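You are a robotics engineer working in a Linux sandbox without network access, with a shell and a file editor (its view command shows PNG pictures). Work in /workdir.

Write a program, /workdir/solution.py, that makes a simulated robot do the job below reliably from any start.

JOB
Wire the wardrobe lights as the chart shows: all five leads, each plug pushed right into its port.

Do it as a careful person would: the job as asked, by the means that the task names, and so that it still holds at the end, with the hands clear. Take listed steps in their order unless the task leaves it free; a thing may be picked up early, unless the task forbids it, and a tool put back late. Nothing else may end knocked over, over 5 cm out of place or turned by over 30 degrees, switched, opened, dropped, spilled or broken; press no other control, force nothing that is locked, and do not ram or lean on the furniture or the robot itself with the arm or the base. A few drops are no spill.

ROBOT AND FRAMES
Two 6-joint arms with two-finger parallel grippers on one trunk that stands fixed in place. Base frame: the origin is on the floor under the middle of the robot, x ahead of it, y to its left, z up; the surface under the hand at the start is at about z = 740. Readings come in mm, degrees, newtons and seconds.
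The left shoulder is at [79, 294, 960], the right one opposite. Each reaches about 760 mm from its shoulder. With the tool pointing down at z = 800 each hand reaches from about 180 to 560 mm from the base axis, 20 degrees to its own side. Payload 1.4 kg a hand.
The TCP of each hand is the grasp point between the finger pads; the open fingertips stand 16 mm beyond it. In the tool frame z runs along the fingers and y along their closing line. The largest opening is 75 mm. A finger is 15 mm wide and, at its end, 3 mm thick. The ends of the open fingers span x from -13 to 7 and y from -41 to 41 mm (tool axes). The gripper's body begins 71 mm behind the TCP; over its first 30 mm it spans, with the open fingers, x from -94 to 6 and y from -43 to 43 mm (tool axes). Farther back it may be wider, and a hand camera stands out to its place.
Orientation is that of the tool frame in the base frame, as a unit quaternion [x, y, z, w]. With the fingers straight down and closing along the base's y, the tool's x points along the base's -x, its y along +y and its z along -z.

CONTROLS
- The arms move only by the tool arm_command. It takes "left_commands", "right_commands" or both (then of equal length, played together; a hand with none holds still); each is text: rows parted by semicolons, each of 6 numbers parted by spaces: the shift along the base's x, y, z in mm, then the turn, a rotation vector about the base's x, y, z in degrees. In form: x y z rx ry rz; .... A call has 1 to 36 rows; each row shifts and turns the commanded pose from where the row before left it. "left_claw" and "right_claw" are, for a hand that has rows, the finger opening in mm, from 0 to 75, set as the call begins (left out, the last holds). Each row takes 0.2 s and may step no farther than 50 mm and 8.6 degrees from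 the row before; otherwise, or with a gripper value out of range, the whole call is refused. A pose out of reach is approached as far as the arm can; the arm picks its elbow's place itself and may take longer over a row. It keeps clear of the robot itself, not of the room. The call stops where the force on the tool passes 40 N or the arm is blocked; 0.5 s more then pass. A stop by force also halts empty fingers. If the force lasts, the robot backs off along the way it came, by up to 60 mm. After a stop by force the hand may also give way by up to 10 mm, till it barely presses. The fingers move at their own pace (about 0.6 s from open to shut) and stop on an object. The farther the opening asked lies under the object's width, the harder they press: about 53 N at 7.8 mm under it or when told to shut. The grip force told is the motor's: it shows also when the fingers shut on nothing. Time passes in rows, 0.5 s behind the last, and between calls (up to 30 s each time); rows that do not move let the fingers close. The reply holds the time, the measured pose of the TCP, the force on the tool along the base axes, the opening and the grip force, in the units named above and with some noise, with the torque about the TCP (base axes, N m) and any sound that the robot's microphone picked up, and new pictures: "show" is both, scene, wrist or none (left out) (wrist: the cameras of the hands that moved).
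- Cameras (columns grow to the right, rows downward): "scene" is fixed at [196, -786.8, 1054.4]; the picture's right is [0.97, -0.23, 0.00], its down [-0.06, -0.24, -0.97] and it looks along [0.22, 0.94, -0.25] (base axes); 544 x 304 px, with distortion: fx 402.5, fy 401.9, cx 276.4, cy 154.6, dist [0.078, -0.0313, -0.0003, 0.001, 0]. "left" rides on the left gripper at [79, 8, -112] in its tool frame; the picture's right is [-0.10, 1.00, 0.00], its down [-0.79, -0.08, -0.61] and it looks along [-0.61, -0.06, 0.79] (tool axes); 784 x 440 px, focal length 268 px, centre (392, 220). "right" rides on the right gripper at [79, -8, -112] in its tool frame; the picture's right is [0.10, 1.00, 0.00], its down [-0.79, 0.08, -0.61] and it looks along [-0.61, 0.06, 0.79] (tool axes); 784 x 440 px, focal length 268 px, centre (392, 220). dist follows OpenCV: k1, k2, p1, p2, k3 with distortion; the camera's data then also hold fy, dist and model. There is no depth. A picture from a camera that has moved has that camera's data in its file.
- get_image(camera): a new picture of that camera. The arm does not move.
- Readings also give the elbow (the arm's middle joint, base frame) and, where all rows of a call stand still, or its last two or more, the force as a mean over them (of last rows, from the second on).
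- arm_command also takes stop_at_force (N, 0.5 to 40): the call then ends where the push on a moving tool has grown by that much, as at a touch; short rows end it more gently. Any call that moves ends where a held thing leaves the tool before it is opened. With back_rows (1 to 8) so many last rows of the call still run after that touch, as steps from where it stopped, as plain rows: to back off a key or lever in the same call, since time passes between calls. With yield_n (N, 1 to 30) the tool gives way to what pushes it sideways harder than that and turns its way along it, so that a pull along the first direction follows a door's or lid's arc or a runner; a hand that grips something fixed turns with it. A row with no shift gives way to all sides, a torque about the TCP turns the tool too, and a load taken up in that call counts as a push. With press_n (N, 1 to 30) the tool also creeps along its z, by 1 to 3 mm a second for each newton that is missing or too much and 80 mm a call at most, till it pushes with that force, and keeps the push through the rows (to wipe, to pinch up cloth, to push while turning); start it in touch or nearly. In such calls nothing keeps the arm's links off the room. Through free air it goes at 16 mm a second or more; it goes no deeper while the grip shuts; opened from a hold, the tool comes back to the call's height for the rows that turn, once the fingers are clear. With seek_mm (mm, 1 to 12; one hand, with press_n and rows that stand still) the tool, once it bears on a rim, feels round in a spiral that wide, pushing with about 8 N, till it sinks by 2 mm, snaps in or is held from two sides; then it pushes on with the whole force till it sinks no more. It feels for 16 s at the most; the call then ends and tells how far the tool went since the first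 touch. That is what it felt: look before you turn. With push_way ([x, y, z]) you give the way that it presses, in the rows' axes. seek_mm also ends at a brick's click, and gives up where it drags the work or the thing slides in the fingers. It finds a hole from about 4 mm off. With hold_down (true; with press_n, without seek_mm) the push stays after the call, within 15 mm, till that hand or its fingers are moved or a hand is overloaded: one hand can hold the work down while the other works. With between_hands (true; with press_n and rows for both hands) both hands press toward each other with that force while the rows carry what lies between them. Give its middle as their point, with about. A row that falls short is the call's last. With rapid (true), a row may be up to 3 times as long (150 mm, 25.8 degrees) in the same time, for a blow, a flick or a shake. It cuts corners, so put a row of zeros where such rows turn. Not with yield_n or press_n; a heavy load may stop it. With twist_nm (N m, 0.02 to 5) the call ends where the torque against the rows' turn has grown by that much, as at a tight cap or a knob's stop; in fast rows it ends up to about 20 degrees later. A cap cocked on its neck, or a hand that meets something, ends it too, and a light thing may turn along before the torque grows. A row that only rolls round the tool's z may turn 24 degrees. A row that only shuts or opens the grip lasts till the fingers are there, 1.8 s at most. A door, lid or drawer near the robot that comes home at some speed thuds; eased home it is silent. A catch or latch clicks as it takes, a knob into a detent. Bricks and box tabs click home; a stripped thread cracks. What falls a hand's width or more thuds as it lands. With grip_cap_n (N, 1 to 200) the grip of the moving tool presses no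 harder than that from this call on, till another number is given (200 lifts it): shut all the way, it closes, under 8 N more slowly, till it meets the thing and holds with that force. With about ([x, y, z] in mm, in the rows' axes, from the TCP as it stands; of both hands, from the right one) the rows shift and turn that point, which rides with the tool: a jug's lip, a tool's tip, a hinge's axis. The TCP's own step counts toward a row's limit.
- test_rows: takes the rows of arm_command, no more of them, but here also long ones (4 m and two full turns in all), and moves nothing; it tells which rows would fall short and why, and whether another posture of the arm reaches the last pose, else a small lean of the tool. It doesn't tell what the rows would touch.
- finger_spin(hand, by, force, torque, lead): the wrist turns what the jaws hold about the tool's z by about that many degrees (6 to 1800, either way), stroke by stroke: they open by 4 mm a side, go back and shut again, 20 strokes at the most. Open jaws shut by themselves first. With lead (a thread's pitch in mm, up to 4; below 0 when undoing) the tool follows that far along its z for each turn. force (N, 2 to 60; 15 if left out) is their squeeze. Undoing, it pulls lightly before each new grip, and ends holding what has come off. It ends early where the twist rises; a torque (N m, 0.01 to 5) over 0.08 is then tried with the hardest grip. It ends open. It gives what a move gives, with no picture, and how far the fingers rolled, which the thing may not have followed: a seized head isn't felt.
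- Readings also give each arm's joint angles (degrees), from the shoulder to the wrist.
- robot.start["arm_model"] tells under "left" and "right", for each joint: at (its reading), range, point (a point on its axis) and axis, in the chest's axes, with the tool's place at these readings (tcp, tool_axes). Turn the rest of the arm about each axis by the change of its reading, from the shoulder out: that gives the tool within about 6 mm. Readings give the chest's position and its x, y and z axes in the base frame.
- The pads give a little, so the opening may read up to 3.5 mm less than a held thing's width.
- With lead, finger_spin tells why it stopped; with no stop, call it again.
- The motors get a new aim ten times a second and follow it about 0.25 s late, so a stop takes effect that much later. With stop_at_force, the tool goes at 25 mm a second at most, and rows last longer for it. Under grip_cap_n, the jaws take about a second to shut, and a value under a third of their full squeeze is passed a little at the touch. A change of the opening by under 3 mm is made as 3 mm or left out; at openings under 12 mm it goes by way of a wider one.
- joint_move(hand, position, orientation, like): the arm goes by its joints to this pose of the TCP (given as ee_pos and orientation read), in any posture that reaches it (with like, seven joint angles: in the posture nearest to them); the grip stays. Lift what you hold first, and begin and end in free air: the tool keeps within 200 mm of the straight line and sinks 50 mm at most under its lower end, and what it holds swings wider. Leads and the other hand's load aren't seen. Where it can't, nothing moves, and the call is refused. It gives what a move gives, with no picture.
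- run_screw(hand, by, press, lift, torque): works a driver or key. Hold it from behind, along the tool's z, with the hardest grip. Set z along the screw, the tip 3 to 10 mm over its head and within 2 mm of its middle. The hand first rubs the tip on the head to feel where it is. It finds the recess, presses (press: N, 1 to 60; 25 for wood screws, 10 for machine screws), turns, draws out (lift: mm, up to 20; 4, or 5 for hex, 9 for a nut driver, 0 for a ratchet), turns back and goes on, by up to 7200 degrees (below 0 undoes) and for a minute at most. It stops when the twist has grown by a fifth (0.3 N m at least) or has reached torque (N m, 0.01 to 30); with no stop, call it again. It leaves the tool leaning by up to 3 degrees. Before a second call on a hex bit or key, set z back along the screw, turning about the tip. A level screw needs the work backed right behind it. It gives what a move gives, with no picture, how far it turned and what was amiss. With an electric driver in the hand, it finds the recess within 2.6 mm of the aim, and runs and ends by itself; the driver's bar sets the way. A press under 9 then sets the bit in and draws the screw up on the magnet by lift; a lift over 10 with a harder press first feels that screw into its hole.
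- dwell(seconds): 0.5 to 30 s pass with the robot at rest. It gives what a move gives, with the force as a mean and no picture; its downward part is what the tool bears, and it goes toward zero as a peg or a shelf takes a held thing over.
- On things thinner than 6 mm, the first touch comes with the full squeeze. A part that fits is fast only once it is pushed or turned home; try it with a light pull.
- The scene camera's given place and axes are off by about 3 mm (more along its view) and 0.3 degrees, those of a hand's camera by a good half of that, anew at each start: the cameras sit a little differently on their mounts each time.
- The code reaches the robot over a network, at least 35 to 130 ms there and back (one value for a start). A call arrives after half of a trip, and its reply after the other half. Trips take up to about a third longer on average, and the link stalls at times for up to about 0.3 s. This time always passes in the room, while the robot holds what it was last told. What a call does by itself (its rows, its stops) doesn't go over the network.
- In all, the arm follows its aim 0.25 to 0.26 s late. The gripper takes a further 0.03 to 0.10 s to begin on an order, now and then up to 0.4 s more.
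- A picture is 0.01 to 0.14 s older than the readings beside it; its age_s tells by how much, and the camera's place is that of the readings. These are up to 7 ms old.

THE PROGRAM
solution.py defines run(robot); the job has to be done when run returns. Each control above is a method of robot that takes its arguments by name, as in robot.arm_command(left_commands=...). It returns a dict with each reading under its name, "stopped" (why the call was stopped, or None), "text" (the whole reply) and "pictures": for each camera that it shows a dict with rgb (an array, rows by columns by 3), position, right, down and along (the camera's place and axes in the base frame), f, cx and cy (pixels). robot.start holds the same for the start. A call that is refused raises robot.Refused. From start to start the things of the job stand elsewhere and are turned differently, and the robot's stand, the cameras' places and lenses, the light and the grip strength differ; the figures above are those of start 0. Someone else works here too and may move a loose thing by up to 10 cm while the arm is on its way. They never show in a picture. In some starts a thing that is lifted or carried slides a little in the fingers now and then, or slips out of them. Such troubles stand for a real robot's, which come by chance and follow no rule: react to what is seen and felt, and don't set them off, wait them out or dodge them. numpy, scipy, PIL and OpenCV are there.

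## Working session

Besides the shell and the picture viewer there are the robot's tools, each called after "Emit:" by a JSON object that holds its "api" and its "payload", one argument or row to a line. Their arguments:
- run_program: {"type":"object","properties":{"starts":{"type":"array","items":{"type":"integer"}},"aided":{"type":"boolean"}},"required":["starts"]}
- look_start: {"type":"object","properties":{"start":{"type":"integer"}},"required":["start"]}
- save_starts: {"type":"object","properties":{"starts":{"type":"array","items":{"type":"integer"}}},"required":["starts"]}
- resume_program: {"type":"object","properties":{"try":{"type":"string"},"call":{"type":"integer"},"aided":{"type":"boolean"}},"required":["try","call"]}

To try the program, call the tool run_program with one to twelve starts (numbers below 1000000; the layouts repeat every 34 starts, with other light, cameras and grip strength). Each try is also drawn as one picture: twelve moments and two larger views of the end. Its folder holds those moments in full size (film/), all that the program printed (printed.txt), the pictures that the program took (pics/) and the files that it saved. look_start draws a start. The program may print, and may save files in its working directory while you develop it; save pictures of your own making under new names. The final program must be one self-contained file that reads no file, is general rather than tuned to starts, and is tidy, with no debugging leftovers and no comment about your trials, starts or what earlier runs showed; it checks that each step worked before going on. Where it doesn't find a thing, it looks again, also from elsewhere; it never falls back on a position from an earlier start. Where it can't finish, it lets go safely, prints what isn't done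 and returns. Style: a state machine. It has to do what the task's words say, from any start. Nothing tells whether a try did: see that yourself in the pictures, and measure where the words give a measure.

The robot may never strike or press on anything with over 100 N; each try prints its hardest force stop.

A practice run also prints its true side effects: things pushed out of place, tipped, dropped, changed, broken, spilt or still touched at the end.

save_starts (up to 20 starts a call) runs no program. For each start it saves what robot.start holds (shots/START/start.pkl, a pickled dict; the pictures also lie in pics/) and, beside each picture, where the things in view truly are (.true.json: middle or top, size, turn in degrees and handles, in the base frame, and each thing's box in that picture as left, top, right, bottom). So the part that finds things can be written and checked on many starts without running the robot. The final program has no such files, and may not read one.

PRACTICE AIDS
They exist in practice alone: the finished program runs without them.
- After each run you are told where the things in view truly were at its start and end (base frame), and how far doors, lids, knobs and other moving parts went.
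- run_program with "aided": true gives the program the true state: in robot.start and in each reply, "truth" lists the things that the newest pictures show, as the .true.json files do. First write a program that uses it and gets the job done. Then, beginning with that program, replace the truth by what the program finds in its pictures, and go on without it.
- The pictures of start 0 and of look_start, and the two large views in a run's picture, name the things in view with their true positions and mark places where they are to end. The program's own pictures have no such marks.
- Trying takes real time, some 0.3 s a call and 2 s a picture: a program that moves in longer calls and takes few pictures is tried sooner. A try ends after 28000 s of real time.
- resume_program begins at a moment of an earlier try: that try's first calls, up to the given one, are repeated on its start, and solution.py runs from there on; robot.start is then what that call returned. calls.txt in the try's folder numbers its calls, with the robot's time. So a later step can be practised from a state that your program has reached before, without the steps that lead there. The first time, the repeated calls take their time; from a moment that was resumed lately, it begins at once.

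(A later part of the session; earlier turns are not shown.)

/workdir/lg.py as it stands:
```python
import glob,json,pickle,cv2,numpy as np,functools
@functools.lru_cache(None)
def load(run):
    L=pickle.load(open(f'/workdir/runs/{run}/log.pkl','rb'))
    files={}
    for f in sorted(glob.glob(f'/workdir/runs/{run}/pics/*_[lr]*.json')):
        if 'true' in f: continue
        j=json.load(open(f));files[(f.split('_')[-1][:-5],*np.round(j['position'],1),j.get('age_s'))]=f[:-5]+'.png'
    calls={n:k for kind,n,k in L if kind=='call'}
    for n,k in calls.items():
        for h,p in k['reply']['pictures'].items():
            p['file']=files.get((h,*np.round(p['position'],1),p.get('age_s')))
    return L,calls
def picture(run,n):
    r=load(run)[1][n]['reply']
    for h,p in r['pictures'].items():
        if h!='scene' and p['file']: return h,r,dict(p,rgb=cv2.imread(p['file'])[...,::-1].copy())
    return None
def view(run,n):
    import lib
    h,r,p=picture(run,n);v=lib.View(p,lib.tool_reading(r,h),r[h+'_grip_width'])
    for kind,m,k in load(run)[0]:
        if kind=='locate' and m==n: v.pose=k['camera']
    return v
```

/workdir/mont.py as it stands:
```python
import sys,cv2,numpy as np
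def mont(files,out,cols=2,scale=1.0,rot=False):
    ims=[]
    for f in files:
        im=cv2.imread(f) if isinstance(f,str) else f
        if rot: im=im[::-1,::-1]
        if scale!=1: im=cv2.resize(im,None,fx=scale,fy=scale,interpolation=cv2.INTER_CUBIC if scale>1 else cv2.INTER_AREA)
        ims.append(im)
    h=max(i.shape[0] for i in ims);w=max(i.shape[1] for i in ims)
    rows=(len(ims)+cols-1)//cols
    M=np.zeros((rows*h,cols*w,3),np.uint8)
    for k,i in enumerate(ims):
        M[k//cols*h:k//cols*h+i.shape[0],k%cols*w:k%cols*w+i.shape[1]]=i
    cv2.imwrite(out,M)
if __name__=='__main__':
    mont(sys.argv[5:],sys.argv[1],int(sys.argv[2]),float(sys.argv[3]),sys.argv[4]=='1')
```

```bash
cd /workdir && cat src/20_vision.py src/25_plug.py src/27_find.py
```

```text
# ----------------------------------------------------------------------------------------------
# Pictures, and fitting outlines to them
# ----------------------------------------------------------------------------------------------
# Convex parts of one finger in the tool frame, y counted outward from its pad.
FINGER_PARTS = [[(7, 0, 15), (6, 3, 15), (-9, 0, 16), (-9, 3, 16), (4, 0, -25), (2, 15, -20),
                 (-18, 0, -25), (-18, 15, -20)],
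                [(4, 0, -25), (2, 15, -20), (-18, 0, -25), (-18, 15, -20), (-2, 0, -62),
                 (-2, 29, -60), (-32, 0, -62), (-32, 29, -60)]]
PALM = [(x, y, z) for x in (-94, 0) for y in (-43, 43) for z in (-66, -100)]


class View:
    """A hand camera's picture. pose is the camera's frame in the panel frame."""

    def __init__(self, picture, tool, opening):
        self.rgb = np.ascontiguousarray(picture["rgb"]).astype(np.float32)
        self.focal = picture["f"]
        self.centre = np.array([picture["cx"], picture["cy"]]) - 0.5
        self.size = np.array(self.rgb.shape[1::-1])
        axes = np.stack([picture["right"], picture["down"], picture["along"]], 1)
        self.read = frame(Rotation.from_matrix(axes).as_matrix(), picture["position"])
        self.mount = inverse(tool) @ self.read
        self.pose = None
        red, green, blue = cv2.split(cv2.GaussianBlur(self.rgb, (0, 0), 0.6))
        grey = (red + green + blue) / 3
        self.grey = grey
        # Each of these rises on the way out of a thing of its kind.
        self.channels = cv2.merge([np.maximum(red, blue), 1.5 * (red - blue), -grey, green - red])
        self.gripper = self.gripper_mask(opening)

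    def pixels(self, local):
        return local[..., :2] / np.maximum(local[..., 2:], 1.0) * self.focal + self.centre

    def project(self, points, pose=None):
        return self.pixels(apply(inverse(self.pose if pose is None else pose), points))

    def gripper_mask(self, opening):
        mask = np.zeros(self.grey.shape, np.uint8)
        parts = [np.array(PALM, float)]
        parts += [(np.array(part) + (0, opening / 2, 0)) * (1, side, 1)
                  for part in FINGER_PARTS for side in (1, -1)]
        for part in parts:
            hull = cv2.convexHull(self.project(part, self.mount).round().astype(np.int32))
            cv2.fillConvexPoly(mask, hull, 1)
        return cv2.dilate(mask, np.ones((9, 9), np.uint8))

    def sees(self, pixels, margin=3):
        inside = np.all((pixels > margin) & (pixels < self.size - 1 - margin), -1)
        return inside & (sample(self.gripper, pixels, cv2.INTER_NEAREST) == 0)


def sample(image, pixels, how=cv2.INTER_LINEAR):
    where = np.ascontiguousarray(pixels, np.float32)
    flat = where.reshape(-1, where.shape[-2], 2) if where.ndim > 2 else where[None]
    values = cv2.remap(image, flat, None, how, borderMode=cv2.BORDER_REPLICATE)
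    return values.reshape(where.shape[:-1] + image.shape[2:])


def picture_normals(view, data, camera):
    """The way out of an outline at each of its points, as the camera sees it."""
    pixels = view.project(data[:, :3], camera)
    along = unit(view.project(data[:, :3] + 0.2 * data[:, 3:6], camera) - pixels)
    outward = view.project(data[:, :3] + 0.2 * data[:, 6:9], camera) - pixels
    normals = along[:, ::-1] * (1, -1)
    return normals * np.sign(np.sum(normals * outward, 1, keepdims=True))


class Outline:
    """Points on a model's outline, with the way along it, the way out of it, and its kind."""

    def __init__(self):
        self.parts = []

    def add(self, points, along, outward, kind):
        count = len(points)
        self.parts.append(np.c_[points, np.broadcast_to(along, (count, 3)),
                                np.broadcast_to(outward, (count, 3)), np.full(count, kind)])

    def line(self, start, end, outward, kind, spacing=1.0):
        start, end = np.asarray(start, float), np.asarray(end, float)
        count = max(2, int(np.linalg.norm(end - start) / spacing))
        share = (np.arange(count)[:, None] + 0.5) / count
        self.add(start + share * (end - start), unit(end - start), outward, kind)

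    def circle(self, centre, first, second, radius, kind, count):
        angle = np.arange(count)[:, None] * 2 * np.pi / count
        outward = np.cos(angle) * first + np.sin(angle) * second
        self.add(centre + radius * outward, np.cos(angle) * second - np.sin(angle) * first,
                 outward, kind)

    def seen(self, view, camera, gap, hidden=None):
        """Points, picture normals and kinds of the visible part, thinned to one per gap pixels."""
        data = np.concatenate(self.parts)
        points, kinds = data[:, :3], data[:, 9].astype(int)
        pixels = view.project(points, camera)
        normals = picture_normals(view, data, camera)
        travelled = np.cumsum(np.r_[gap, np.linalg.norm(np.diff(pixels, axis=0), axis=1)]) // gap
        keep = (np.diff(travelled, prepend=0) > 0) & view.sees(pixels)
        if hidden is not None:
            keep[keep] = ~hidden(points[keep], camera[:3, 3])
        return points[keep], normals[keep], kinds[keep]


def behind_housings(points, eye, margin=-0.8):
    boxes = [(low, high) for low, high, _ in HOUSINGS]
    boxes += [((LENS_X - 27, y - 29, 0), (LENS_X + 27, y + 29, LENS_Z - 1)) for y in LIGHT_Y]
    low, high = np.array(boxes, float).transpose(1, 0, 2)[:, :, None]
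    rays = eye - points + 1e-9
    first, second = (low - margin - points) / rays, (high + margin - points) / rays
    enter, leave = np.minimum(first, second).max(2), np.maximum(first, second).min(2)
    return np.any(leave > np.maximum(enter, 0), 0)


def panel_outline(eye):
    outline = Outline()
    x, y, z = np.eye(3)
    for low, high, kind in HOUSINGS:
        corners = np.array([low, high], float)
        for axis, i, j in itertools.product(range(3), (0, 1), (0, 1)):
            a, b = [k for k in range(3) if k != axis]
            start = corners[0].copy()
            start[a], start[b] = corners[i, a], corners[j, b]
            first, second = (2 * i - 1) * np.eye(3)[a], (2 * j - 1) * np.eye(3)[b]
            if (first @ (eye - start) > 0) == (second @ (eye - start) > 0):
                continue
            along = np.eye(3)[axis]
            outward = unit(np.cross(along, eye - start))
            outward *= np.sign(outward @ (first + second))
            if second[2] >= 0:
                start += BEVEL * (outward - first - second)
            length = corners[1, axis] - corners[0, axis]
            outline.line(start + 2 * along, start + (length - 2) * along, outward, kind)
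    for side in LIGHT_Y:
        outline.circle(np.array([LENS_X, side, LENS_Z]), x, y, LENS_RADIUS, BRIGHT, 120)
    for side in PORT_Y.values():
        outline.circle(np.array([FACE_X, side, PORT_Z]), y, z, PORT_RADIUS, DARK, 24)
    back, left = PANEL_HALF
    outline.line((back, -left, 0), (back, left, 0), x, DARK, 6)
    for side in (1, -1):
        outline.line((0, side * left, 0), (back, side * left, 0), side * y, DARK, 6)
    return outline


def find_edges(view, pixels, normals, kinds, reach):
    """For each point the offset (px) along its normal to the likeliest edge, and its weight."""
    steps = np.arange(-2 * reach - 1, 2 * reach + 1.1, 0.5)
    line = pixels[:, None] + steps[:, None] * normals[:, None]
    along = (normals[:, ::-1] * (1, -1))[:, None]
    index = np.arange(len(pixels))
    profile = sum(sample(view.channels, line + k * along) for k in (-1, 0, 1))[index, :, kinds] / 3
    slope, steps = profile[:, 2:] - profile[:, :-2], steps[1:-1]
    before, middle, after = slope[:, :-2], slope[:, 1:-1], slope[:, 2:]
    peak = (middle >= before) & (middle > after) & (middle > 1.5)
    merit = peak * middle / (np.abs(middle) + 12) * np.exp(-0.5 * (steps[1:-1] / reach) ** 2)
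    best = merit.argmax(1)
    before, middle, after = before[index, best], middle[index, best], after[index, best]
    offset = steps[1:-1][best] + 0.25 * (before - after) / np.minimum(before - 2 * middle + after, -1e-6)
    found = merit[index, best] > 0
    return np.where(found, offset, 0), np.where(found, middle / (np.abs(middle) + 4), 0)


def fit_outline(view, seen, start, freedom, reaches):
    """Moves a model so that its outline lies on the picture's edges.

    start is the model's frame in the camera's, freedom a 6 x n matrix whose columns are the likely
    nudges to it, and seen(camera) its visible outline. Returns the new frame and the share of
    the outline that lies on an edge.
    """
    amounts = np.zeros(freedom.shape[1])
    share = 0.0
    for reach in reaches:
        placed = start @ nudge(freedom @ amounts)
        points, normals, kinds = seen(inverse(placed))
        if len(points) < 8:
            return start, 0.0
        pixels = view.pixels(apply(placed, points))
        offset, weight = find_edges(view, pixels, normals, kinds, reach)

        def across(trial):
            moved = view.pixels(apply(start @ nudge(freedom @ trial), points))
            return np.sum((moved - pixels) * normals, 1)

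        slopes = np.stack([across(amounts + step) for step in 0.01 * np.eye(len(amounts))], 1) / 0.01
        change = np.zeros_like(amounts)
        for tolerance in (reach, reach / 2, reach / 3, reach / 3):
            trust = weight / (1 + ((offset - slopes @ change) / tolerance) ** 2) ** 2 / reach
            normal = slopes.T @ (trust[:, None] * slopes) + np.eye(len(amounts))
            change = np.linalg.solve(normal, slopes.T @ (trust * offset) - amounts)
        amounts += change
        share = np.mean(weight * (np.abs(offset - slopes @ change) < 0.9))
    return start @ nudge(freedom @ amounts), share


def edge_slopes(view, blur):
    """The channels' slopes to the right and downward; none on the gripper or at the rim."""
    smooth = cv2.GaussianBlur(view.channels, (0, 0), blur)
    usable = np.pad(view.gripper[1:-1, 1:-1] == 0, 1)[..., None]
    return [cv2.Sobel(smooth, cv2.CV_32F, *order) * (blur / 8) * usable for order in ((1, 0), (0, 1))]


def edge_support(view, slopes, pixels, normals, kinds):
    """How well each of many placements (first axis of pixels) of an outline meets edges."""
    column, row = np.moveaxis(np.clip(pixels + 0.5, 0, view.size - 1).astype(int), -1, 0)
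    right, down = (slope[row, column, kinds] for slope in slopes)
    outward = right * normals[:, 0] + down * normals[:, 1]
    outward -= 0.5 * np.abs(right * normals[:, 1] - down * normals[:, 0])
    return np.mean(np.maximum(outward, 0) / (np.abs(outward) + 4), -1)


WRIST = np.array([0, 0, -190.0])        # in the tool frame; the hand's play turns it about here
GOOD_FIT, SURE_FIT = 0.38, 0.5


def locate_camera(view, guess, doubt):
    """Fits the panel to the picture, from a camera pose that is off by up to doubt degrees.

    Returns the camera's pose and the share of the panel's outline that was found.
    """
    def seen(camera):
        return panel_outline(camera[:3, 3]).seen(view, camera, 3.0, behind_housings)

    points, normals, kinds = seen(guess)
    if len(points) < 60:
        return guess, 0.0
    pivot = frame(view.mount[:3, :3].T, apply(inverse(view.mount), WRIST))
    grid = np.arange(-int(doubt / 0.6), int(doubt / 0.6) + 1) * 0.6
    spins = np.array(list(itertools.product(grid, grid, grid[len(grid) // 2 % 2::2])))
    turned = np.tile(np.eye(4), (len(spins), 1, 1))
    turned[:, :3, :3] = Rotation.from_rotvec(spins, degrees=True).as_matrix()
    cameras = guess @ pivot @ turned @ inverse(pivot)
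    few = slice(None, None, max(1, len(points) // 200))
    local = (points[few] - cameras[:, None, :3, 3]) @ cameras[:, :3, :3]
    support = edge_support(view, edge_slopes(view, 2.5), view.pixels(local), normals[few], kinds[few])
    results = []
    for _ in range(3):
        best = support.argmax()
        support[np.linalg.norm(spins - spins[best], axis=1) < 1.7] = -1
        about_eye = np.diag([8.0, 8, 8, 0.04, 0.04, 0.04])
        about_eye[:3, 3:] = 0.04 * np.cross(cameras[best, :3, 3], np.eye(3)).T
        placed, share = fit_outline(view, seen, inverse(cameras[best]), about_eye, (7, 5, 4, 3, 2, 1.5))
        results.append((inverse(placed), share))
        if share > SURE_FIT:
            break
    return max(results, key=lambda result: result[1])


def search_panel(view):
    """Looks for the panel all over the bench. Returns what locate_camera does."""
    grid = np.array(list(itertools.product(np.arange(220, 600, 9.0), np.arange(-320, 240, 9.0))))
    data = np.concatenate(panel_outline(np.array([-100, 0, 300])).parts)
    data = data[np.r_[:len(data) - 190:8, len(data) - 190:len(data):4]]
    edges = edge_slopes(view, 4.0)
    cameras, supports = [], []
    for yaw in np.arange(-18, 19, 3.0):
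        panels = np.tile(frame(turn("z", yaw), (0, 0, PANEL_TOP)), (len(grid), 1, 1))
        panels[:, :2, 3] = grid
        placed = np.linalg.inv(panels) @ view.read
        normals = picture_normals(view, data, placed[len(grid) // 2])
        local = (data[:, :3] - placed[:, None, :3, 3]) @ placed[:, :3, :3]
        supports.append(edge_support(view, edges, view.pixels(local), normals, data[:, 9].astype(int)))
        cameras.append(placed)
    cameras, supports = np.concatenate(cameras), np.concatenate(supports)
    results = []
    for _ in range(6):
        best = cameras[supports.argmax()]
        supports[np.linalg.norm(cameras[:, :3, 3] - best[:3, 3], axis=1) < 35] = -1
        results.append(locate_camera(view, locate_camera(view, best, 3.0)[0], 1.2))
        if results[-1][1] > SURE_FIT:
            break
    return max(results, key=lambda result: result[1])
# Plug frame: x along the plug to its tip, origin in the middle of its eight-sided body.
PLUG_RADIUS, PLUG_HALF, BARREL = 5.5, 12.5, 10.0
TIP = np.array([PLUG_HALF + BARREL, 0, 0])
TAIL = -TIP
KIND = {"white": BRIGHT, "black": DARK, "red": RED}


def ring(x, radius, corners):
    angle = np.arange(corners) * 2 * np.pi / corners
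    return np.c_[np.full(corners, x), radius * np.cos(angle), radius * np.sin(angle)]


PLUG_PARTS = [np.r_[ring(-PLUG_HALF, PLUG_RADIUS, 8), ring(PLUG_HALF, PLUG_RADIUS, 8)],
              np.r_[ring(-PLUG_HALF, 4.2, 12), ring(TAIL[0], 2.7, 12)],
              np.r_[ring(TAIL[0], 2.4, 12), ring(TAIL[0] - 6, 2.6, 12)]]


def plug_outline(view, camera, kind, held):
    """The outline of a plug's body and tail, but for where its cord or the fingers cover it."""
    hulls, corners = [], []
    for part in PLUG_PARTS:
        pixels = view.project(part, camera).astype(np.float32)
        order = cv2.convexHull(pixels, returnPoints=False)[:, 0]
        hulls.append(pixels[order])
        corners.append(part[order])
    points, normals = [], []
    for index in (0, 1):
        hull, solid = hulls[index], corners[index]
        sides = np.roll(hull, -1, 0) - hull
        lengths = np.linalg.norm(sides, axis=1)
        places = np.arange(0, lengths.sum() - 0.01, 0.7)
        side = np.searchsorted(np.cumsum(lengths), places, "right")
        share = ((np.cumsum(lengths)[side] - places) / lengths[side])[:, None]
        found = share * solid[side] + (1 - share) * np.roll(solid, -1, 0)[side]
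        pixels = view.project(found, camera)
        if held:
            keep = (np.abs(found[:, 1]) < 3.6) | (found[:, 0] < 1 - PLUG_HALF)
        else:
            keep = view.sees(pixels)
        for other in hulls[:index] + hulls[index + 1:]:
            outward = unit(np.roll(other, -1, 0) - other)[:, ::-1] * (1, -1)
            keep &= np.max(np.sum((pixels[:, None] - other) * outward, 2), 1) > 0.5
        points.append(found[keep])
        normals.append((unit(sides[side])[:, ::-1] * (1, -1))[keep])
    points = np.concatenate(points)
    return points, np.concatenate(normals), np.full(len(points), kind)


def fit_plug(view, colour, guesses, freedom, held=False):
    """Fits a plug to the picture, from each of some frames near its own.

    Returns the best frame and the share of its outline that was found.
    """
    def seen(camera):
        return plug_outline(view, camera, KIND[colour], held)

    fits = [fit_outline(view, seen, inverse(view.pose) @ guess, freedom, (4, 3, 2, 1.5)) for guess in guesses]
    fitted, share = max(fits, key=lambda fit: fit[1])
    return view.pose @ fitted, share


def lying(x, y, heading):
    return frame(turn("z", heading), (x, y, PLUG_RADIUS))


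ON_PANEL = np.diag([3.0, 3.0, 0.1, 0, 0.003, 0.1])
JUST_TAKEN = np.diag([2.0, 2.0, 0.1, 0, 0.003, 0.015])
IN_FINGERS = np.diag([3.0, 0.3, 3.0, 0, 0.1, 0.015])
IN_PORT = np.diag([3.0, 0.5, 0.3, 0, 0.02, 0.03])
# ----------------------------------------------------------------------------------------------
# Finding plugs and following cords
# ----------------------------------------------------------------------------------------------
def disc(diameter):
    return cv2.getStructuringElement(cv2.MORPH_ELLIPSE, (diameter, diameter))


class Plan:
    """A picture laid flat on the panel, one pixel to the millimetre."""
    HEIGHT = 4.0
    CORNER, SIZE = np.array([-250.0, -520.0]), (470, 1040)

    def __init__(self, view):
        self.view = view
        ground = np.stack(np.meshgrid(*map(np.arange, self.SIZE)), -1) + self.CORNER
        pixels = view.project(np.dstack([ground, np.full(ground.shape[:2], self.HEIGHT)]))
        self.visible = view.sees(pixels)
        red, green, blue = cv2.split(np.log(sample(view.rgb, pixels) + 10))
        tints = {"white": (green + blue) / 2, "black": -np.maximum(red, blue), "red": red - green}
        self.narrow = {}
        for colour, tint in tints.items():
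            tint = cv2.GaussianBlur(tint, (0, 0), 0.8)
            self.narrow[colour] = cv2.morphologyEx(tint, cv2.MORPH_TOPHAT, disc(25)) * self.visible

    def at(self, image, points):
        return sample(image, points - self.CORNER)

    def under(self, points):
        """Where points off the panel's top appear in the plan."""
        eye = self.view.pose[:3, 3]
        return (eye + (points - eye) * (self.HEIGHT - eye[2]) / (points[..., 2:] - eye[2]))[..., :2]


def grid(*ranges):
    return np.array(list(itertools.product(*ranges)), float)


# Places on a plug's body, on its tail, and around it.
PLUG_PROBES = [grid(range(-10, 11, 4), (-3, 0, 3)), grid((-15, -19, -23, -27), (0,)),
               grid(range(-12, 13, 4), (9.5,)), grid(range(-12, 13, 4), (-9.5,)),
               np.r_[grid((17, 21), (-5.5, 5.5)), grid((27, 31), (0,)), grid((-19, -23), (-6.5, 6.5))]]


def find_plugs(plan, colour):
    """Loose plugs of a colour as (merit, frame), the best first."""
    narrow, view = plan.narrow[colour], plan.view
    eye = view.pose[:3, 3]
    thick = cv2.GaussianBlur(cv2.morphologyEx(narrow, cv2.MORPH_OPEN, disc(7)), (0, 0), 4)
    rows, columns = np.nonzero((thick == cv2.dilate(thick, disc(13))) & (thick > 0.05))
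    blobs = (plan.CORNER + np.c_[columns, rows])[np.argsort(-thick[rows, columns])]
    blobs = blobs[~behind_housings(np.c_[blobs, np.full(len(blobs), plan.HEIGHT)], eye, 5.0)]
    headings = np.arange(-180, 180, 7.5)
    turns = np.array([turn("z", heading)[:2, :2].T for heading in headings])
    shifts = grid(*[np.arange(-7.5, 8, 1.5)] * 2)
    found = []
    for blob in blobs[:40]:
        body, tail, *around = [plan.at(narrow, (blob + shifts)[:, None, None] + probes @ turns)
                               for probes in PLUG_PROBES]
        likeness = body.mean(2) - 0.5 * body.std(2) + 0.5 * np.minimum(tail.mean(2), body.mean(2))
        likeness -= 0.6 * sum(part.mean(2) for part in around)
        if likeness.max() < 0.15:
            continue
        place, heading = np.unravel_index(likeness.argmax(), likeness.shape)
        on_panel = np.all(np.abs(blob) < PANEL_HALF)
        ray = np.r_[blob + shifts[place], plan.HEIGHT] - eye
        height = PLUG_RADIUS - (0 if on_panel else PANEL_THICKNESS)
        guess = frame(turn("z", headings[heading]), eye + ray * (height - eye[2]) / ray[2])
        plug, share = fit_plug(view, colour, [guess], ON_PANEL)
        merit = share * min(likeness.max() / 0.55, 1) * (1 if on_panel else 0.7)
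        found.append((merit, plug))
    return sorted((entry for entry in found if entry[0] > 0.3), key=lambda entry: -entry[0])


WHITE_CORD = 365.0      # from tail to tail
LOST = 12.0             # the cost of a pair of plugs between which no cord is seen


def follow_cord(plan, plugs, first):
    """The cost of the smoothest way along white cord from one plug's tail to each of the others."""
    stride, bends = 5.0, np.radians(np.arange(-30, 31, 5.0))
    cord = cv2.GaussianBlur(np.minimum(plan.narrow["white"] / 0.3, 1), (0, 0), 1.0)
    cord = np.where(plan.visible, cord, 0.6).astype(np.float32)
    tails, tips = (plan.under(np.array([apply(plug, end) for plug in plugs])) for end in (TAIL, TIP))
    inward = np.arctan2(*(tips - tails).T[::-1])
    place, way = tails[first][None], np.array([inward[first] + np.pi])
    bend, cost = np.zeros(1), np.zeros(1)
    best = np.full(len(plugs), LOST)
    for length in np.arange(stride, WHITE_CORD + 70, stride):
        way = way[:, None] + bends
        place = place[:, None] + stride * np.stack([np.cos(way), np.sin(way)], -1)
        cost = (cost[:, None] + np.maximum(0.9 - plan.at(cord, place), 0)
                + 2.0 * bends ** 2 + 4.0 * (bends - bend[:, None]) ** 2)
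        order = np.argsort(cost, axis=None)
        place, way, cost = place.reshape(-1, 2)[order], way.ravel()[order], cost.ravel()[order]
        cells = np.round(np.c_[place / 1.5, way / 0.12]) @ (1, 1e4, 1e8)
        keep = np.sort(np.unique(cells, return_index=True)[1])[:500]
        place, way, cost, bend = place[keep], way[keep], cost[keep], bends[order[keep] % len(bends)]
        miss = np.sum((place[:, None] - tails) ** 2, 2) / 16 + 8 * (1 - np.cos(way[:, None] - inward))
        best = np.minimum(best, (cost[:, None] + miss).min(0) + ((length - WHITE_CORD) / 25) ** 2)
    return best
```

Emit:
{"api": "run_program", "payload": {
  "starts": [1,12,13,16,17],
  "aided": true
}}

```text
start 1: the program ran to its end; ended at 894 s after 315 calls; force stops 0; side effects: none; picture: runs/015_start1/film.png
truly, at the start (base frame, mm): red light lead middle [390.0, 314.0, 758.0]; red barrel plug middle [467.0, 355.0, 760.0], turned -89.0 degrees; red barrel plug middle [468.0, 275.0, 760.0], turned -89.0 degrees; black light lead middle [391.0, 194.0, 758.0]; black barrel plug middle [468.0, 235.0, 760.0], turned -89.0 degrees; black barrel plug middle [469.0, 155.0, 760.0], turned -89.0 degrees; white light lead middle [365.0, 48.0, 757.0]; white barrel plug middle [470.0, 112.0, 760.0], turned -89.0 degrees; white barrel plug middle [471.0, -12.0, 760.0], turned -89.0 degrees; white light lead middle [367.0, -122.0, 757.0]; white barrel plug middle [472.0, -58.0, 760.0], turned -89.0 degrees; white barrel plug middle [473.0, -182.0, 760.0], turned -89.0 degrees; white light lead middle [369.0, -292.0, 757.0]; white barrel plug middle [473.0, -228.0, 760.0], turned -89.0 degrees; white barrel plug middle [475.0, -352.0, 760.0], turned -89.0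 degrees; wardrobe light panel middle [441.0, -11.0, 763.0], turned -89.0 degrees
truly, at the end (base frame, mm): red light lead middle [439.0, 260.0, 765.0]; red barrel plug middle [515.0, 310.0, 773.0], turned -89.0 degrees; red barrel plug middle [515.0, 210.0, 773.0], turned -90.0 degrees; black light lead middle [441.0, 119.0, 764.0]; black barrel plug middle [516.0, 170.0, 773.0], turned -89.0 degrees; black barrel plug middle [517.0, 70.0, 773.0], turned -90.0 degrees; white light lead middle [417.0, -62.0, 763.0]; white barrel plug middle [516.0, 29.0, 773.0], turned -89.0 degrees; white barrel plug middle [519.0, -150.0, 773.0], turned -90.0 degrees; white light lead middle [426.0, -126.0, 763.0]; white barrel plug middle [518.0, -10.0, 773.0], turned -89.0 degrees; white barrel plug middle [519.0, -245.0, 773.0], turned -90.0 degrees; white light lead middle [442.0, -195.0, 767.0]; white barrel plug middle [518.0, -50.0, 773.0], turned -89.0 degrees; white barrel plug middle [520.0, -340.0, 773.0], turned -90.0 degrees; wardrobe light panel middle [443.0, -11.0, 763.0], turned -90.0 degrees
All five leads are plugged in.

start 12: the program ran to its end; ended at 885 s after 306 calls; force stops 0; side effects: none; picture: runs/015_start12/film.png
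truly, at the start (base frame, mm): red light lead middle [340.0, 337.0, 758.0]; red barrel plug middle [417.0, 377.0, 760.0], turned -90.0 degrees; red barrel plug middle [417.0, 297.0, 760.0], turned -90.0 degrees; black light lead middle [340.0, 217.0, 758.0]; black barrel plug middle [417.0, 257.0, 760.0], turned -90.0 degrees; black barrel plug middle [417.0, 177.0, 760.0], turned -90.0 degrees; white light lead middle [311.0, 72.0, 757.0]; white barrel plug middle [417.0, 134.0, 760.0], turned -90.0 degrees; white barrel plug middle [417.0, 10.0, 760.0], turned -90.0 degrees; white light lead middle [311.0, -98.0, 757.0]; white barrel plug middle [417.0, -36.0, 760.0], turned -90.0 degrees; white barrel plug middle [416.0, -160.0, 760.0], turned -90.0 degrees; white light lead middle [311.0, -268.0, 757.0]; white barrel plug middle [416.0, -206.0, 760.0], turned -90.0 degrees; white barrel plug middle [416.0, -330.0, 760.0], turned -90.0 degrees; wardrobe light panel middle [386.0, 12.0, 763.0], turned -90.0 degrees
truly, at the end (base frame, mm): red light lead middle [386.0, 282.0, 765.0]; red barrel plug middle [462.0, 331.0, 773.0], turned -90.0 degrees; red barrel plug middle [462.0, 232.0, 773.0], turned -90.0 degrees; black light lead middle [386.0, 141.0, 764.0]; black barrel plug middle [462.0, 191.0, 773.0], turned -90.0 degrees; black barrel plug middle [462.0, 92.0, 773.0], turned -91.0 degrees; white light lead middle [361.0, -39.0, 763.0]; white barrel plug middle [462.0, 51.0, 773.0], turned -90.0 degrees; white barrel plug middle [461.0, -128.0, 773.0], turned -90.0 degrees; white light lead middle [369.0, -102.0, 763.0]; white barrel plug middle [462.0, 11.0, 773.0], turned -90.0 degrees; white barrel plug middle [461.0, -223.0, 773.0], turned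 -91.0 degrees; white light lead middle [384.0, -172.0, 767.0]; white barrel plug middle [462.0, -29.0, 773.0], turned -89.0 degrees; white barrel plug middle [461.0, -318.0, 773.0], turned -90.0 degrees; wardrobe light panel middle [386.0, 12.0, 763.0], turned -90.0 degrees
All five leads are plugged in.

start 13: the program ran to its end; ended at 730 s after 241 calls; force stops 0; side effects: none; picture: runs/015_start13/film.png
truly, at the start (base frame, mm): red light lead middle [330.0, 294.0, 758.0]; red barrel plug middle [406.0, 335.0, 760.0], turned -89.0 degrees; red barrel plug middle [408.0, 255.0, 760.0], turned -89.0 degrees; black light lead middle [332.0, 174.0, 758.0]; black barrel plug middle [408.0, 215.0, 760.0], turned -89.0 degrees; black barrel plug middle [410.0, 135.0, 760.0], turned -89.0 degrees; white light lead middle [306.0, 28.0, 757.0]; white barrel plug middle [410.0, 92.0, 760.0], turned -89.0 degrees; white barrel plug middle [413.0, -32.0, 760.0], turned -89.0 degrees; white light lead middle [309.0, -142.0, 757.0]; white barrel plug middle [413.0, -78.0, 760.0], turned -89.0 degrees; white barrel plug middle [415.0, -202.0, 760.0], turned -89.0 degrees; white light lead middle [312.0, -312.0, 757.0]; white barrel plug middle [416.0, -248.0, 760.0], turned -89.0 degrees; white barrel plug middle [418.0, -372.0, 760.0], turned -89.0 degrees; wardrobe light panel middle [382.0, -31.0, 763.0], turned -89.0 degrees
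truly, at the end (base frame, mm): red light lead middle [378.0, 240.0, 764.0]; red barrel plug middle [453.0, 290.0, 773.0], turned -89.0 degrees; red barrel plug middle [455.0, 191.0, 773.0], turned -90.0 degrees; black light lead middle [380.0, 99.0, 764.0]; black barrel plug middle [455.0, 150.0, 773.0], turned -89.0 degrees; black barrel plug middle [457.0, 51.0, 773.0], turned -89.0 degrees; white light lead middle [358.0, -82.0, 763.0]; white barrel plug middle [458.0, 10.0, 773.0], turned -89.0 degrees; white barrel plug middle [460.0, -169.0, 773.0], turned -90.0 degrees; white light lead middle [367.0, -146.0, 762.0]; white barrel plug middle [458.0, -30.0, 773.0], turned -88.0 degrees; white barrel plug middle [462.0, -264.0, 773.0], turned -89.0 degrees; white light lead middle [384.0, -215.0, 767.0]; white barrel plug middle [459.0, -70.0, 773.0], turned -89.0 degrees; white barrel plug middle [463.0, -359.0, 773.0], turned -91.0 degrees; wardrobe light panel middle [383.0, -31.0, 763.0], turned -89.0 degrees
All five leads are plugged in.

start 16: the program ran to its end; ended at 869 s after 293 calls; force stops 0; side effects: none; picture: runs/015_start16/film.png
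truly, at the start (base frame, mm): red light lead middle [381.0, 290.0, 758.0]; red barrel plug middle [458.0, 331.0, 760.0], turned -90.0 degrees; red barrel plug middle [459.0, 251.0, 760.0], turned -90.0 degrees; black light lead middle [382.0, 170.0, 758.0]; black barrel plug middle [459.0, 211.0, 760.0], turned -90.0 degrees; black barrel plug middle [460.0, 131.0, 760.0], turned -90.0 degrees; white light lead middle [355.0, 25.0, 757.0]; white barrel plug middle [460.0, 88.0, 760.0], turned -90.0 degrees; white barrel plug middle [461.0, -36.0, 760.0], turned -90.0 degrees; white light lead middle [356.0, -145.0, 757.0]; white barrel plug middle [461.0, -82.0, 760.0], turned -90.0 degrees; white barrel plug middle [461.0, -206.0, 760.0], turned -90.0 degrees; white light lead middle [357.0, -315.0, 757.0]; white barrel plug middle [462.0, -252.0, 760.0], turned -90.0 degrees; white barrel plug middle [462.0, -376.0, 760.0], turned -90.0 degrees; wardrobe light panel middle [430.0, -35.0, 763.0], turned -90.0 degrees
truly, at the end (base frame, mm): red light lead middle [428.0, 236.0, 764.0]; red barrel plug middle [504.0, 286.0, 773.0], turned -89.0 degrees; red barrel plug middle [504.0, 186.0, 773.0], turned -90.0 degrees; black light lead middle [429.0, 95.0, 764.0]; black barrel plug middle [505.0, 146.0, 773.0], turned -89.0 degrees; black barrel plug middle [505.0, 46.0, 773.0], turned -90.0 degrees; white light lead middle [405.0, -85.0, 763.0]; white barrel plug middle [505.0, 6.0, 773.0], turned -89.0 degrees; white barrel plug middle [505.0, -174.0, 772.0], turned -90.0 degrees; white light lead middle [414.0, -150.0, 763.0]; white barrel plug middle [506.0, -34.0, 773.0], turned -89.0 degrees; white barrel plug middle [507.0, -269.0, 773.0], turned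 -90.0 degrees; white light lead middle [429.0, -220.0, 767.0]; white barrel plug middle [506.0, -75.0, 773.0], turned -88.0 degrees; white barrel plug middle [508.0, -364.0, 773.0], turned -91.0 degrees; wardrobe light panel middle [431.0, -35.0, 763.0], turned -90.0 degrees
truly, parts that move: island right top drawer slides from 0 (shut) to 351 (open) mm: 0 at the start, 0 to 0 on the way, 0 at the end
All five leads are plugged in.

start 17: the program ran to its end; ended at 987 s after 309 calls; force stops 0; side effects: none; picture: runs/015_start17/film.png
truly, at the start (base frame, mm): red light lead middle [348.0, 384.0, 758.0]; red barrel plug middle [425.0, 425.0, 760.0], turned -90.0 degrees; red barrel plug middle [426.0, 345.0, 760.0], turned -89.0 degrees; black light lead middle [349.0, 264.0, 758.0]; black barrel plug middle [426.0, 305.0, 760.0], turned -90.0 degrees; black barrel plug middle [427.0, 225.0, 760.0], turned -89.0 degrees; white light lead middle [322.0, 119.0, 757.0]; white barrel plug middle [427.0, 182.0, 760.0], turned -90.0 degrees; white barrel plug middle [428.0, 58.0, 760.0], turned -90.0 degrees; white light lead middle [324.0, -51.0, 757.0]; white barrel plug middle [429.0, 12.0, 760.0], turned -90.0 degrees; white barrel plug middle [430.0, -112.0, 760.0], turned -90.0 degrees; white light lead middle [325.0, -221.0, 757.0]; white barrel plug middle [430.0, -158.0, 760.0], turned -90.0 degrees; white barrel plug middle [431.0, -282.0, 760.0], turned -90.0 degrees; wardrobe light panel middle [398.0, 59.0, 763.0], turned -90.0 degrees
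truly, at the end (base frame, mm): red light lead middle [395.0, 330.0, 765.0]; red barrel plug middle [471.0, 380.0, 773.0], turned -89.0 degrees; red barrel plug middle [472.0, 280.0, 773.0], turned -90.0 degrees; black light lead middle [394.0, 186.0, 763.0]; black barrel plug middle [467.0, 239.0, 772.0], turned -87.0 degrees; black barrel plug middle [473.0, 140.0, 773.0], turned -90.0 degrees; white light lead middle [373.0, 8.0, 763.0]; white barrel plug middle [473.0, 100.0, 773.0], turned -89.0 degrees; white barrel plug middle [475.0, -80.0, 773.0], turned -90.0 degrees; white light lead middle [382.0, -55.0, 763.0]; white barrel plug middle [473.0, 60.0, 773.0], turned -89.0 degrees; white barrel plug middle [475.0, -175.0, 773.0], turned -90.0 degrees; white light lead middle [398.0, -125.0, 767.0]; white barrel plug middle [474.0, 20.0, 773.0], turned -88.0 degrees; white barrel plug middle [476.0, -270.0, 773.0], turned -90.0 degrees; wardrobe light panel middle [398.0, 60.0, 763.0], turned -90.0 degrees
Not done: no plug is right in SWITCH OUT
```

```bash
cd /workdir && cat odd.py | head -50; python3 odd.py 015_start17
```

```text
# odd.py RUN... : only the attempts that were not plain
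import sys,subprocess,re
for l in subprocess.run(['python3','sm.py']+sys.argv[1:],capture_output=True,text=True).stdout.split('\n'):
    if l.startswith(('#','real')): print(l,end=' ' if l[0]=='#' else '\n');continue
    if len(l)<6: continue
    plain=l.count(' p(')==1 and "'snap'" in l and not re.search('<|STOP|NOLOC|REACH|FOLLOW|MOVED|SLIP|spot',l) and len(re.findall(r' e\((8[7-9]|9)',l))==1 and l.count('|S')<=1
    pan=re.findall(r'PANEL\((-?\d+)',l)
    if not plain or any(abs(int(p))>3 for p in pan): print('\n '+l[:420],end='')
##### 015_start17 
 24 SPLITTER IN: l g(-6.2 2.0 -2.3)0.27 h0 <LET_GO@29> |S
 55 SWITCH OUT: l g(-4.2 -0.3 -3.5)0.44 h43 e(83.7 -2.4 -0.6) e(86.8 -0.3 -3.3) e(84.7 0.1 2.2) e(86.5 0.5 -1.0) e(84.2 0.0 1.7) e(86.8 0.2 -1.5) e(85.8 -0.5 -0.1) e(87.0 1.1 -1.7) e(83.4 1.8 0.7) e(86.9 2.6 -2.5) e(83.5 -1.5 0.5) e(87.1 -1.4 -2.6) <SET_DOWN@76> <LET_GO@78> |S
 84 SWITCH OUT: l g(-6.5 -0.4 -0.8)0.42 h22 DROP0.4 <SET_DOWN@91> <LET_GO@91> |S
 116 SWITCH IN: l g(-5.8 -0.7 -1.1)0.67 h10 DROP0.4 <SET_DOWN@123> <LET_GO@123> |S
 251 SWITCH OUT: l g(-6.1 -0.5 -1.3)0.20 h22 <LET_GO@255> |S |S
 263 SWITCH OUT: l g(-5.9 -3.5 -1.8)0.29 h22 e(84.9 0.1 0.4) e(89.8 2.8 1.4) e(83.7 0.4 1.6) e(88.8 -0.9 -1.7) e(83.9 -1.0 2.9) e(91.5 3.2 0.7) e(92.0 3.0 0.5) p(94.2 2.7 3.7) R(93.1 0.2 0.0)0.25 B(-20 0)(2 -4 20) |S |S |S |S |S |S |S |S <FINISH@309>real 2213
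```

```bash
cd /workdir && python3 odd.py 015_start1 015_start12 015_start13 015_start16 | cut -c1-260
```

```text
##### 015_start1 
 3 SPLITTER 1: l g(-4.2 -0.5 2.4)0.88 h0 DROP0.8 <SET_DOWN@11> <LET_GO@11> |S
 38 SPLITTER IN: l g(-6.0 -0.5 2.2)0.75 h-0 DROP0.6 <SET_DOWN@46> <LET_GO@46> |S
 112 SWITCH IN: l g(-4.2 -0.2 2.6)0.74 h9 DROP0.5 <SET_DOWN@119> <LET_GO@119> |S
 124 SWITCH IN: l g(-4.3 -0.4 2.7)0.72 h-7 DROP0.3 <SET_DOWN@131> <LET_GO@131> |S
 178 LIGHT 3: r g(-4.9 0.2 0.8)0.77 h-0 DROP0.1 <SET_DOWN@185> <LET_GO@185> |S
 190 LIGHT 3: r g(-4.3 0.4 0.8)0.82 h-0 DROP0.2 <SET_DOWN@197> <LET_GO@197> |S
 202 SPLITTER 3: r g(-4.2 0.1 1.1)0.83 h0 DROP0.2 <SET_DOWN@209> <LET_GO@209> |S
 254 SWITCH IN: l g(-4.8 -0.6 2.9)0.72 h-12 e(83.0 -1.0 -0.0) e(93.8 0.2 0.1) p(98.4 -0.3 -0.0) p(98.4 -0.0 -0.0) PANEL(2 0 -1)@270push p(98.7 -0.1 0.4) R(97.7 0.1 -0.2)0.79 B(-40 70)(4 1 13) |S
 278 SWITCH IN: l g(-7.6 -0.4 -3.0)0.69 h0 'snap' p(98.6 -0.5 0.2) R(98.3 0.0 -0.2)0.82 B(-40 70)(4 -0 12) |S
 295 LIGHT 3: r g(-6.9 -0.9 1.0)0.75 h-56 e(81.9 -0.5 1.3) e(94.7 1.3 0.0) 'snap' p(100.9 1.0 -0.0) R(100.2 0.3 0.3)0.88 B(-90 -190)(4 -2 13) |S <FINISH@315>real 1895
##### 015_start12 
 3 SPLITTER 1: l g(-4.3 -1.9 0.6)0.87 h0 DROP0.4 <SET_DOWN@11> <LET_GO@11> |S
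 58 SWITCH OUT: l g(-2.3 -2.0 -1.6)0.58 h42 DROP0.0 <SET_DOWN@65> <LET_GO@65> |S
 110 SWITCH IN: l g(-4.1 -1.4 0.9)0.68 h9 DROP0.9 <SET_DOWN@118> <LET_GO@118> |S
 123 SWITCH IN: l g(-5.4 -1.6 1.0)0.72 h-12 DROP0.2 <SET_DOWN@130> <LET_GO@130> |S
 157 SPLITTER 2: r g(-6.0 0.5 0.3)0.88 h0 <SET_DOWN@171> <LET_GO@173> |S
 200 LIGHT 3: r g(-5.5 0.1 -0.4)0.84 h0 DROP0.6 <SET_DOWN@207> <LET_GO@207> |S
 212 LIGHT 3: r g(-6.4 0.5 -0.4)0.77 h2 DROP0.7 <SET_DOWN@219> <LET_GO@219> |S
 224 SPLITTER 3: r g(-5.6 0.5 -1.1)0.84 h0 e(84.0 -0.6 0.0) e(90.5 -2.9 -2.2) e(83.9 -2.1 -1.2) e(94.5 -0.1 0.3) 'snap' p(100.2 -0.0 0.3) R(99.5 -0.3 0.3)0.89 B(30 140)(3 1 16) |S
 286 LIGHT 3: r g(-4.2 1.1 -0.3)0.61 h-53 e(84.2 0.1 0.3) e(93.7 -1.1 0.4) 'snap' p(100.2 -1.3 0.6) R(100.4 -0.2 0.2)0.88 B(0 -160)(4 -1 14) |S <FINISH@306>real 2015
##### 015_start13 
 3 SPLITTER 1: l g(-5.7 0.8 0.4)0.89 h0 DROP0.5 <SET_DOWN@11> <LET_GO@11> |S
 37 SPLITTER IN: l g(-4.3 1.0 0.6)0.73 h0 DROP0.9 <SET_DOWN@45> <LET_GO@45> |S
 71 SWITCH OUT: l g(-4.0 1.2 -1.2)0.74 h42 e(84.2 -0.4 -0.3) e(87.7 -0.7 -0.0) e(83.0 -0.2 1.0) e(91.5 -0.0 0.7) 'snap' p(96.5 0.0 1.1) R(98.7 0.2 0.2)0.72 B(-40 0)(5 0 15) |S
 93 DRIVER OUT: l g(-5.1 0.9 -0.1)0.73 h-0 e(82.5 -0.7 0.9) e(91.3 -0.1 0.7) e(82.8 0.2 0.6) e(93.1 -0.3 -0.8) 'snap' p(98.8 0.0 1.3) R(99.7 0.1 -0.2)0.77 B(0 150)(4 -0 12) |S
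 179 LIGHT 3: r g(-5.5 -0.7 0.2)0.86 h0 e(82.9 -0.1 -0.8) e(93.7 0.0 0.1) STOP@192push[row 8 (left hand): the arm was blo] 'snap' p(99.9 -0.0 0.1) R(100.0 -0.1 0.2)0.90 B(-30 -180)(3 3 16) |S
 221 LIGHT 2: r g(-5.2 -0.9 -0.4)0.84 h-14 e(84.5 0.5 -0.0) e(93.7 0.6 0.5) 'snap' p(100.3 0.6 0.5) R(100.3 0.2 0.1)0.87 B(-40 -90)(6 0 15) |S <FINISH@241>real 1610
##### 015_start16 
 46 SWITCH OUT: l g(-6.0 -1.1 -0.8)0.58 h42 DROP0.5 <SET_DOWN@53> <LET_GO@53> |S
 58 SWITCH OUT: l g(-5.2 -0.7 -0.4)0.59 h34 e(83.7 -1.4 0.8) e(88.4 -1.1 -3.0) e(82.9 -2.6 1.3) e(91.4 1.1 0.2) 'snap' p(97.7 1.1 0.3) R(98.8 0.2 0.1)0.55 B(-40 30)(4 0 14) |S
 183 SPLITTER 3: r g(-7.9 0.3 -2.8)0.64 h-3 DROP0.6 <SET_DOWN@190> <LET_GO@190> |S
 195 SPLITTER 3: r spot0.49@197 g(-3.5 -0.5 3.7)0.46 h27 <LET_GO@199> |S
 204 LIGHT 2: r g(-5.6 0.8 -1.4)0.58 h-14 DROP1.0 <SET_DOWN@211> <LET_GO@211> |S
 216 LIGHT 2: r g(-5.5 1.2 -1.8)0.70 h-30 DROP0.9 <SET_DOWN@223> <LET_GO@223> |S
 228 SPLITTER 3: r spot0.55@230 g(-6.8 1.0 3.4)0.53 h32 e(85.0 -0.6 0.3) e(93.3 0.1 0.1) p(94.0 -0.1 2.4) SLIP@241(0.8 0.1 -3.0)0.57 p(93.9 -0.3 2.2) p(94.2 -0.3 5.1) SLIP@245(0.3 0.0 -3.7)0.49 R(98.6 0.2 -0.0)0.15 B(0 130)(3 -1 15) |S
 252 SPLITTER 3: r g(-4.4 -0.5 -0.3)0.73 h37 e(84.6 0.1 0.6) e(93.4 0.3 -0.0) 'snap' p(99.7 1.3 0.5) SLIP@266(3.0 -0.1 -1.9)0.88 R(99.8 -0.1 0.1)0.90 B(0 130)(5 -0 12) |S
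 273 LIGHT 2: r g(-4.4 1.1 -1.1)0.80 h-30 e(83.1 1.2 0.6) e(93.3 -0.2 -0.4) 'snap' p(99.8 0.1 0.8) R(100.1 -0.1 0.2)0.92 B(-40 -90)(3 3 11) |S <FINISH@293>real 2017
```

```bash
cd /workdir && cat pv.py; cat rep.py; python3 sm.py 015_start17 | cut -c1-330; ls runs/015_start17/pics | head -20
```

```text
# pv.py RUN n,n,... [cols] [scale] [crop x0 y0 x1 y1]: pictures of calls, upright
import sys,glob,cv2
from mont import mont
import lg
ims=[]
for n in sys.argv[2].split(','):
    run=sys.argv[1]
    if ':' in n: run,n=n.split(':')
    q=lg.picture(run,int(n))
    if q is None: print('no picture',n);continue
    im=q[2]['rgb'][::-1,::-1,::-1].copy()
    if len(sys.argv)>5:
        x0,y0,x1,y1=map(int,sys.argv[5:9]);im=im[y0:y1,x0:x1]
    s=float(sys.argv[4]) if len(sys.argv)>4 else 1
    im=cv2.resize(im,None,fx=s,fy=s,interpolation=cv2.INTER_CUBIC if s>1 else cv2.INTER_AREA)
    cv2.putText(im,f'{run[4:]} {n} {q[0]}',(5,18),0,.55,(0,255,0),2);ims.append(im)
mont(ims,'v/a.png',int(sys.argv[3]) if len(sys.argv)>3 else 2)
# rep.py RUN [from to] : the log of a try in short
import sys,pickle,numpy as np
from lib import *
np.set_printoptions(suppress=True,linewidth=220,precision=1)
L=pickle.load(open(f'runs/{sys.argv[1]}/log.pkl','rb'))
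lo,hi=(int(sys.argv[2]),int(sys.argv[3])) if len(sys.argv)>3 else (0,9999)
def G(T): return apply(T,GRIP)
def rv(T): return Rotation.from_matrix(T[:3,:3]).as_rotvec(degrees=True)
def pl(T): return np.r_[T[:3,3],heading_of(T)]
for kind,n,k in L:
    if not lo<=n<=hi: continue
    if kind=='state': print('==',k['name'],k['port'])
    elif kind=='call' and n:
        r=k['reply'];a=k['args'];h='left' if 'left_commands' in a or a.get('camera')=='left' else 'right';o='right' if h=='left' else 'left'
        new=[l for l in r['text'].split('\n') if l.strip() and not l.startswith(('left_','right_','chest','t:','pictures','stops so far')) and 'joints allow' not in l]
        print(f" {n} {h[0]} t{r['t']} rows{a.get(h+'_commands','').count(';')+1} F",np.array(r.get(h+'_mean force',r[h+'_force'])),'Fo',np.array(r.get(o+'_mean force',r[o+'_force'])),'w',r[h+'_grip_width'],new or '')
    elif kind=='play': print('     G',G(k['pose']),'lag',difference(k['aim'],k['reading']))
    elif kind=='locate': print('     loc',k['hand'][0],round(k['share'],2),'G',G(k['pose']),'jump',G(k['pose'])-G(k['before']),difference(k['pose'],k['before'])[3:],'cpu',round(k['cpu'],1))
    elif kind=='match': print('     match',k['colour'],[(int(m*100),*pl(p)[[0,1,3]].round().astype(int).tolist()) for m,p in k['found']],k['best'],k['wanted'])
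    elif kind=='spot': print('     spot',pl(k['plug']),round(k['share'],2),'was',pl(k['before']))
    elif kind=='grasped': print('     grasped G in plug',apply(inverse(k['held']),GRIP),round(k['share'],2),pl(k['plug']))
    elif kind=='watch': print('     tip',k['tip'],'refit',k['tip2'],round(k['share'],2),'rot',rv(k['plug']),'drot',rv(inverse(k['held'])@k['fitted']))
    elif kind=='brace': print('     brace',None if k['pose'] is None else (G(k['pose']),k['pose'][:3,2].round(2)))
    elif kind!='call': print('    ',kind,{a:(np.round(b,2) if not isinstance(b,(str,list,dict,set,type(None))) else b) for a,b in k.items()})
##### 015_start17
 |S
3 SPLITTER 1: l g(-5.3 -1.0 -1.0)0.73 h0 e(82.1 1.1 -0.8) e(93.9 0.5 0.0) 'snap' p(99.6 0.4 -0.1) R(99.7 0.2 0.1)0.83 B(0 -130)(3 -1 14) |S
24 SPLITTER IN: l g(-6.2 2.0 -2.3)0.27 h0 <LET_GO@29> |S
34 SPLITTER IN: l g(-6.1 -0.6 -1.5)0.39 h0 e(83.4 0.4 -0.7) e(92.8 0.2 -0.2) 'snap' p(99.3 0.0 -0.1) R(99.1 -0.1 0.1)0.22 B(0 -90)(4 0 16) |S
55 SWITCH OUT: l g(-4.2 -0.3 -3.5)0.44 h43 e(83.7 -2.4 -0.6) e(86.8 -0.3 -3.3) e(84.7 0.1 2.2) e(86.5 0.5 -1.0) e(84.2 0.0 1.7) e(86.8 0.2 -1.5) e(85.8 -0.5 -0.1) e(87.0 1.1 -1.7) e(83.4 1.8 0.7) e(86.9 2.6 -2.5) e(83.5 -1.5 0.5) e(87.1 -1.4 -2.6) <SET_DOWN@76> <LET_GO@78> |S
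84 SWITCH OUT: l g(-6.5 -0.4 -0.8)0.42 h22 DROP0.4 <SET_DOWN@91> <LET_GO@91> |S
96 DRIVER OUT: l g(-4.5 -0.8 -1.1)0.80 h0 e(85.2 -1.1 1.2) e(92.7 0.2 -0.2) 'snap' p(99.7 -0.1 0.6) R(99.9 0.2 -0.0)0.81 B(-50 170)(4 1 11) |S
116 SWITCH IN: l g(-5.8 -0.7 -1.1)0.67 h10 DROP0.4 <SET_DOWN@123> <LET_GO@123> |S
128 SWITCH IN: l g(-5.6 -0.8 -1.6)0.72 h-6 e(84.4 -0.7 -1.1) e(92.6 -0.4 0.1) 'snap' p(99.5 0.0 0.2) R(99.4 0.1 -0.0)0.80 B(-70 30)(6 2 16) |S
148 LIGHT 1: r g(-6.5 -2.4 -0.1)0.90 h20 e(81.7 -0.6 -2.8) e(83.4 -0.9 0.4) e(94.4 -0.5 0.8) 'snap' p(99.6 -0.3 0.9) R(99.9 -0.2 0.1)0.93 B(-40 50)(6 -2 15) |S
170 SPLITTER 2: l g(-6.3 -0.7 -1.3)0.90 h0 e(84.2 -0.7 0.6) e(94.5 0.2 0.2) 'snap' p(100.2 0.2 0.1) R(99.9 0.5 0.0)0.92 B(-10 -190)(7 1 14) |S
191 LIGHT 3: r g(-5.5 -2.5 0.2)0.86 h0 e(82.2 1.2 1.0) e(94.0 -0.3 0.6) 'snap' p(100.0 -0.7 0.6) R(100.4 -0.1 0.1)0.92 B(-50 -190)(4 -1 13) |S
211 SPLITTER 3: r g(-5.0 -2.1 -1.0)0.88 h-3 e(84.6 -2.0 -0.4) e(94.4 -0.3 -0.7) 'snap' p(99.5 -0.6 -0.4) R(99.5 -0.4 0.2)0.89 B(-90 130)(7 0 15) |S
231 LIGHT 2: r g(-5.3 -2.4 -0.8)0.87 h-13 e(83.7 0.6 -0.1) e(93.4 0.3 -0.1) 'snap' p(98.6 0.1 0.3) R(100.0 0.0 0.1)0.90 B(-40 -90)(5 -0 13) |S
251 SWITCH OUT: l g(-6.1 -0.5 -1.3)0.20 h22 <LET_GO@255> |S |S
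263 SWITCH OUT: l g(-5.9 -3.5 -1.8)0.29 h22 e(84.9 0.1 0.4) e(89.8 2.8 1.4) e(83.7 0.4 1.6) e(88.8 -0.9 -1.7) e(83.9 -1.0 2.9) e(91.5 3.2 0.7) e(92.0 3.0 0.5) p(94.2 2.7 3.7) R(93.1 0.2 0.0)0.25 B(-20 0)(2 -4 20) |S |S |S |S |S |S |S |S <FINISH@309>
real 2213
000_left.json
000_left.png
000_right.json
000_right.png
000_scene.json
000_scene.png
003_left.json
003_left.png
004_right.json
004_right.png
007_left.json
007_left.png
008_left.json
008_left.png
012_left.json
012_left.png
013_left.json
013_left.png
014_right.json
014_right.png
```

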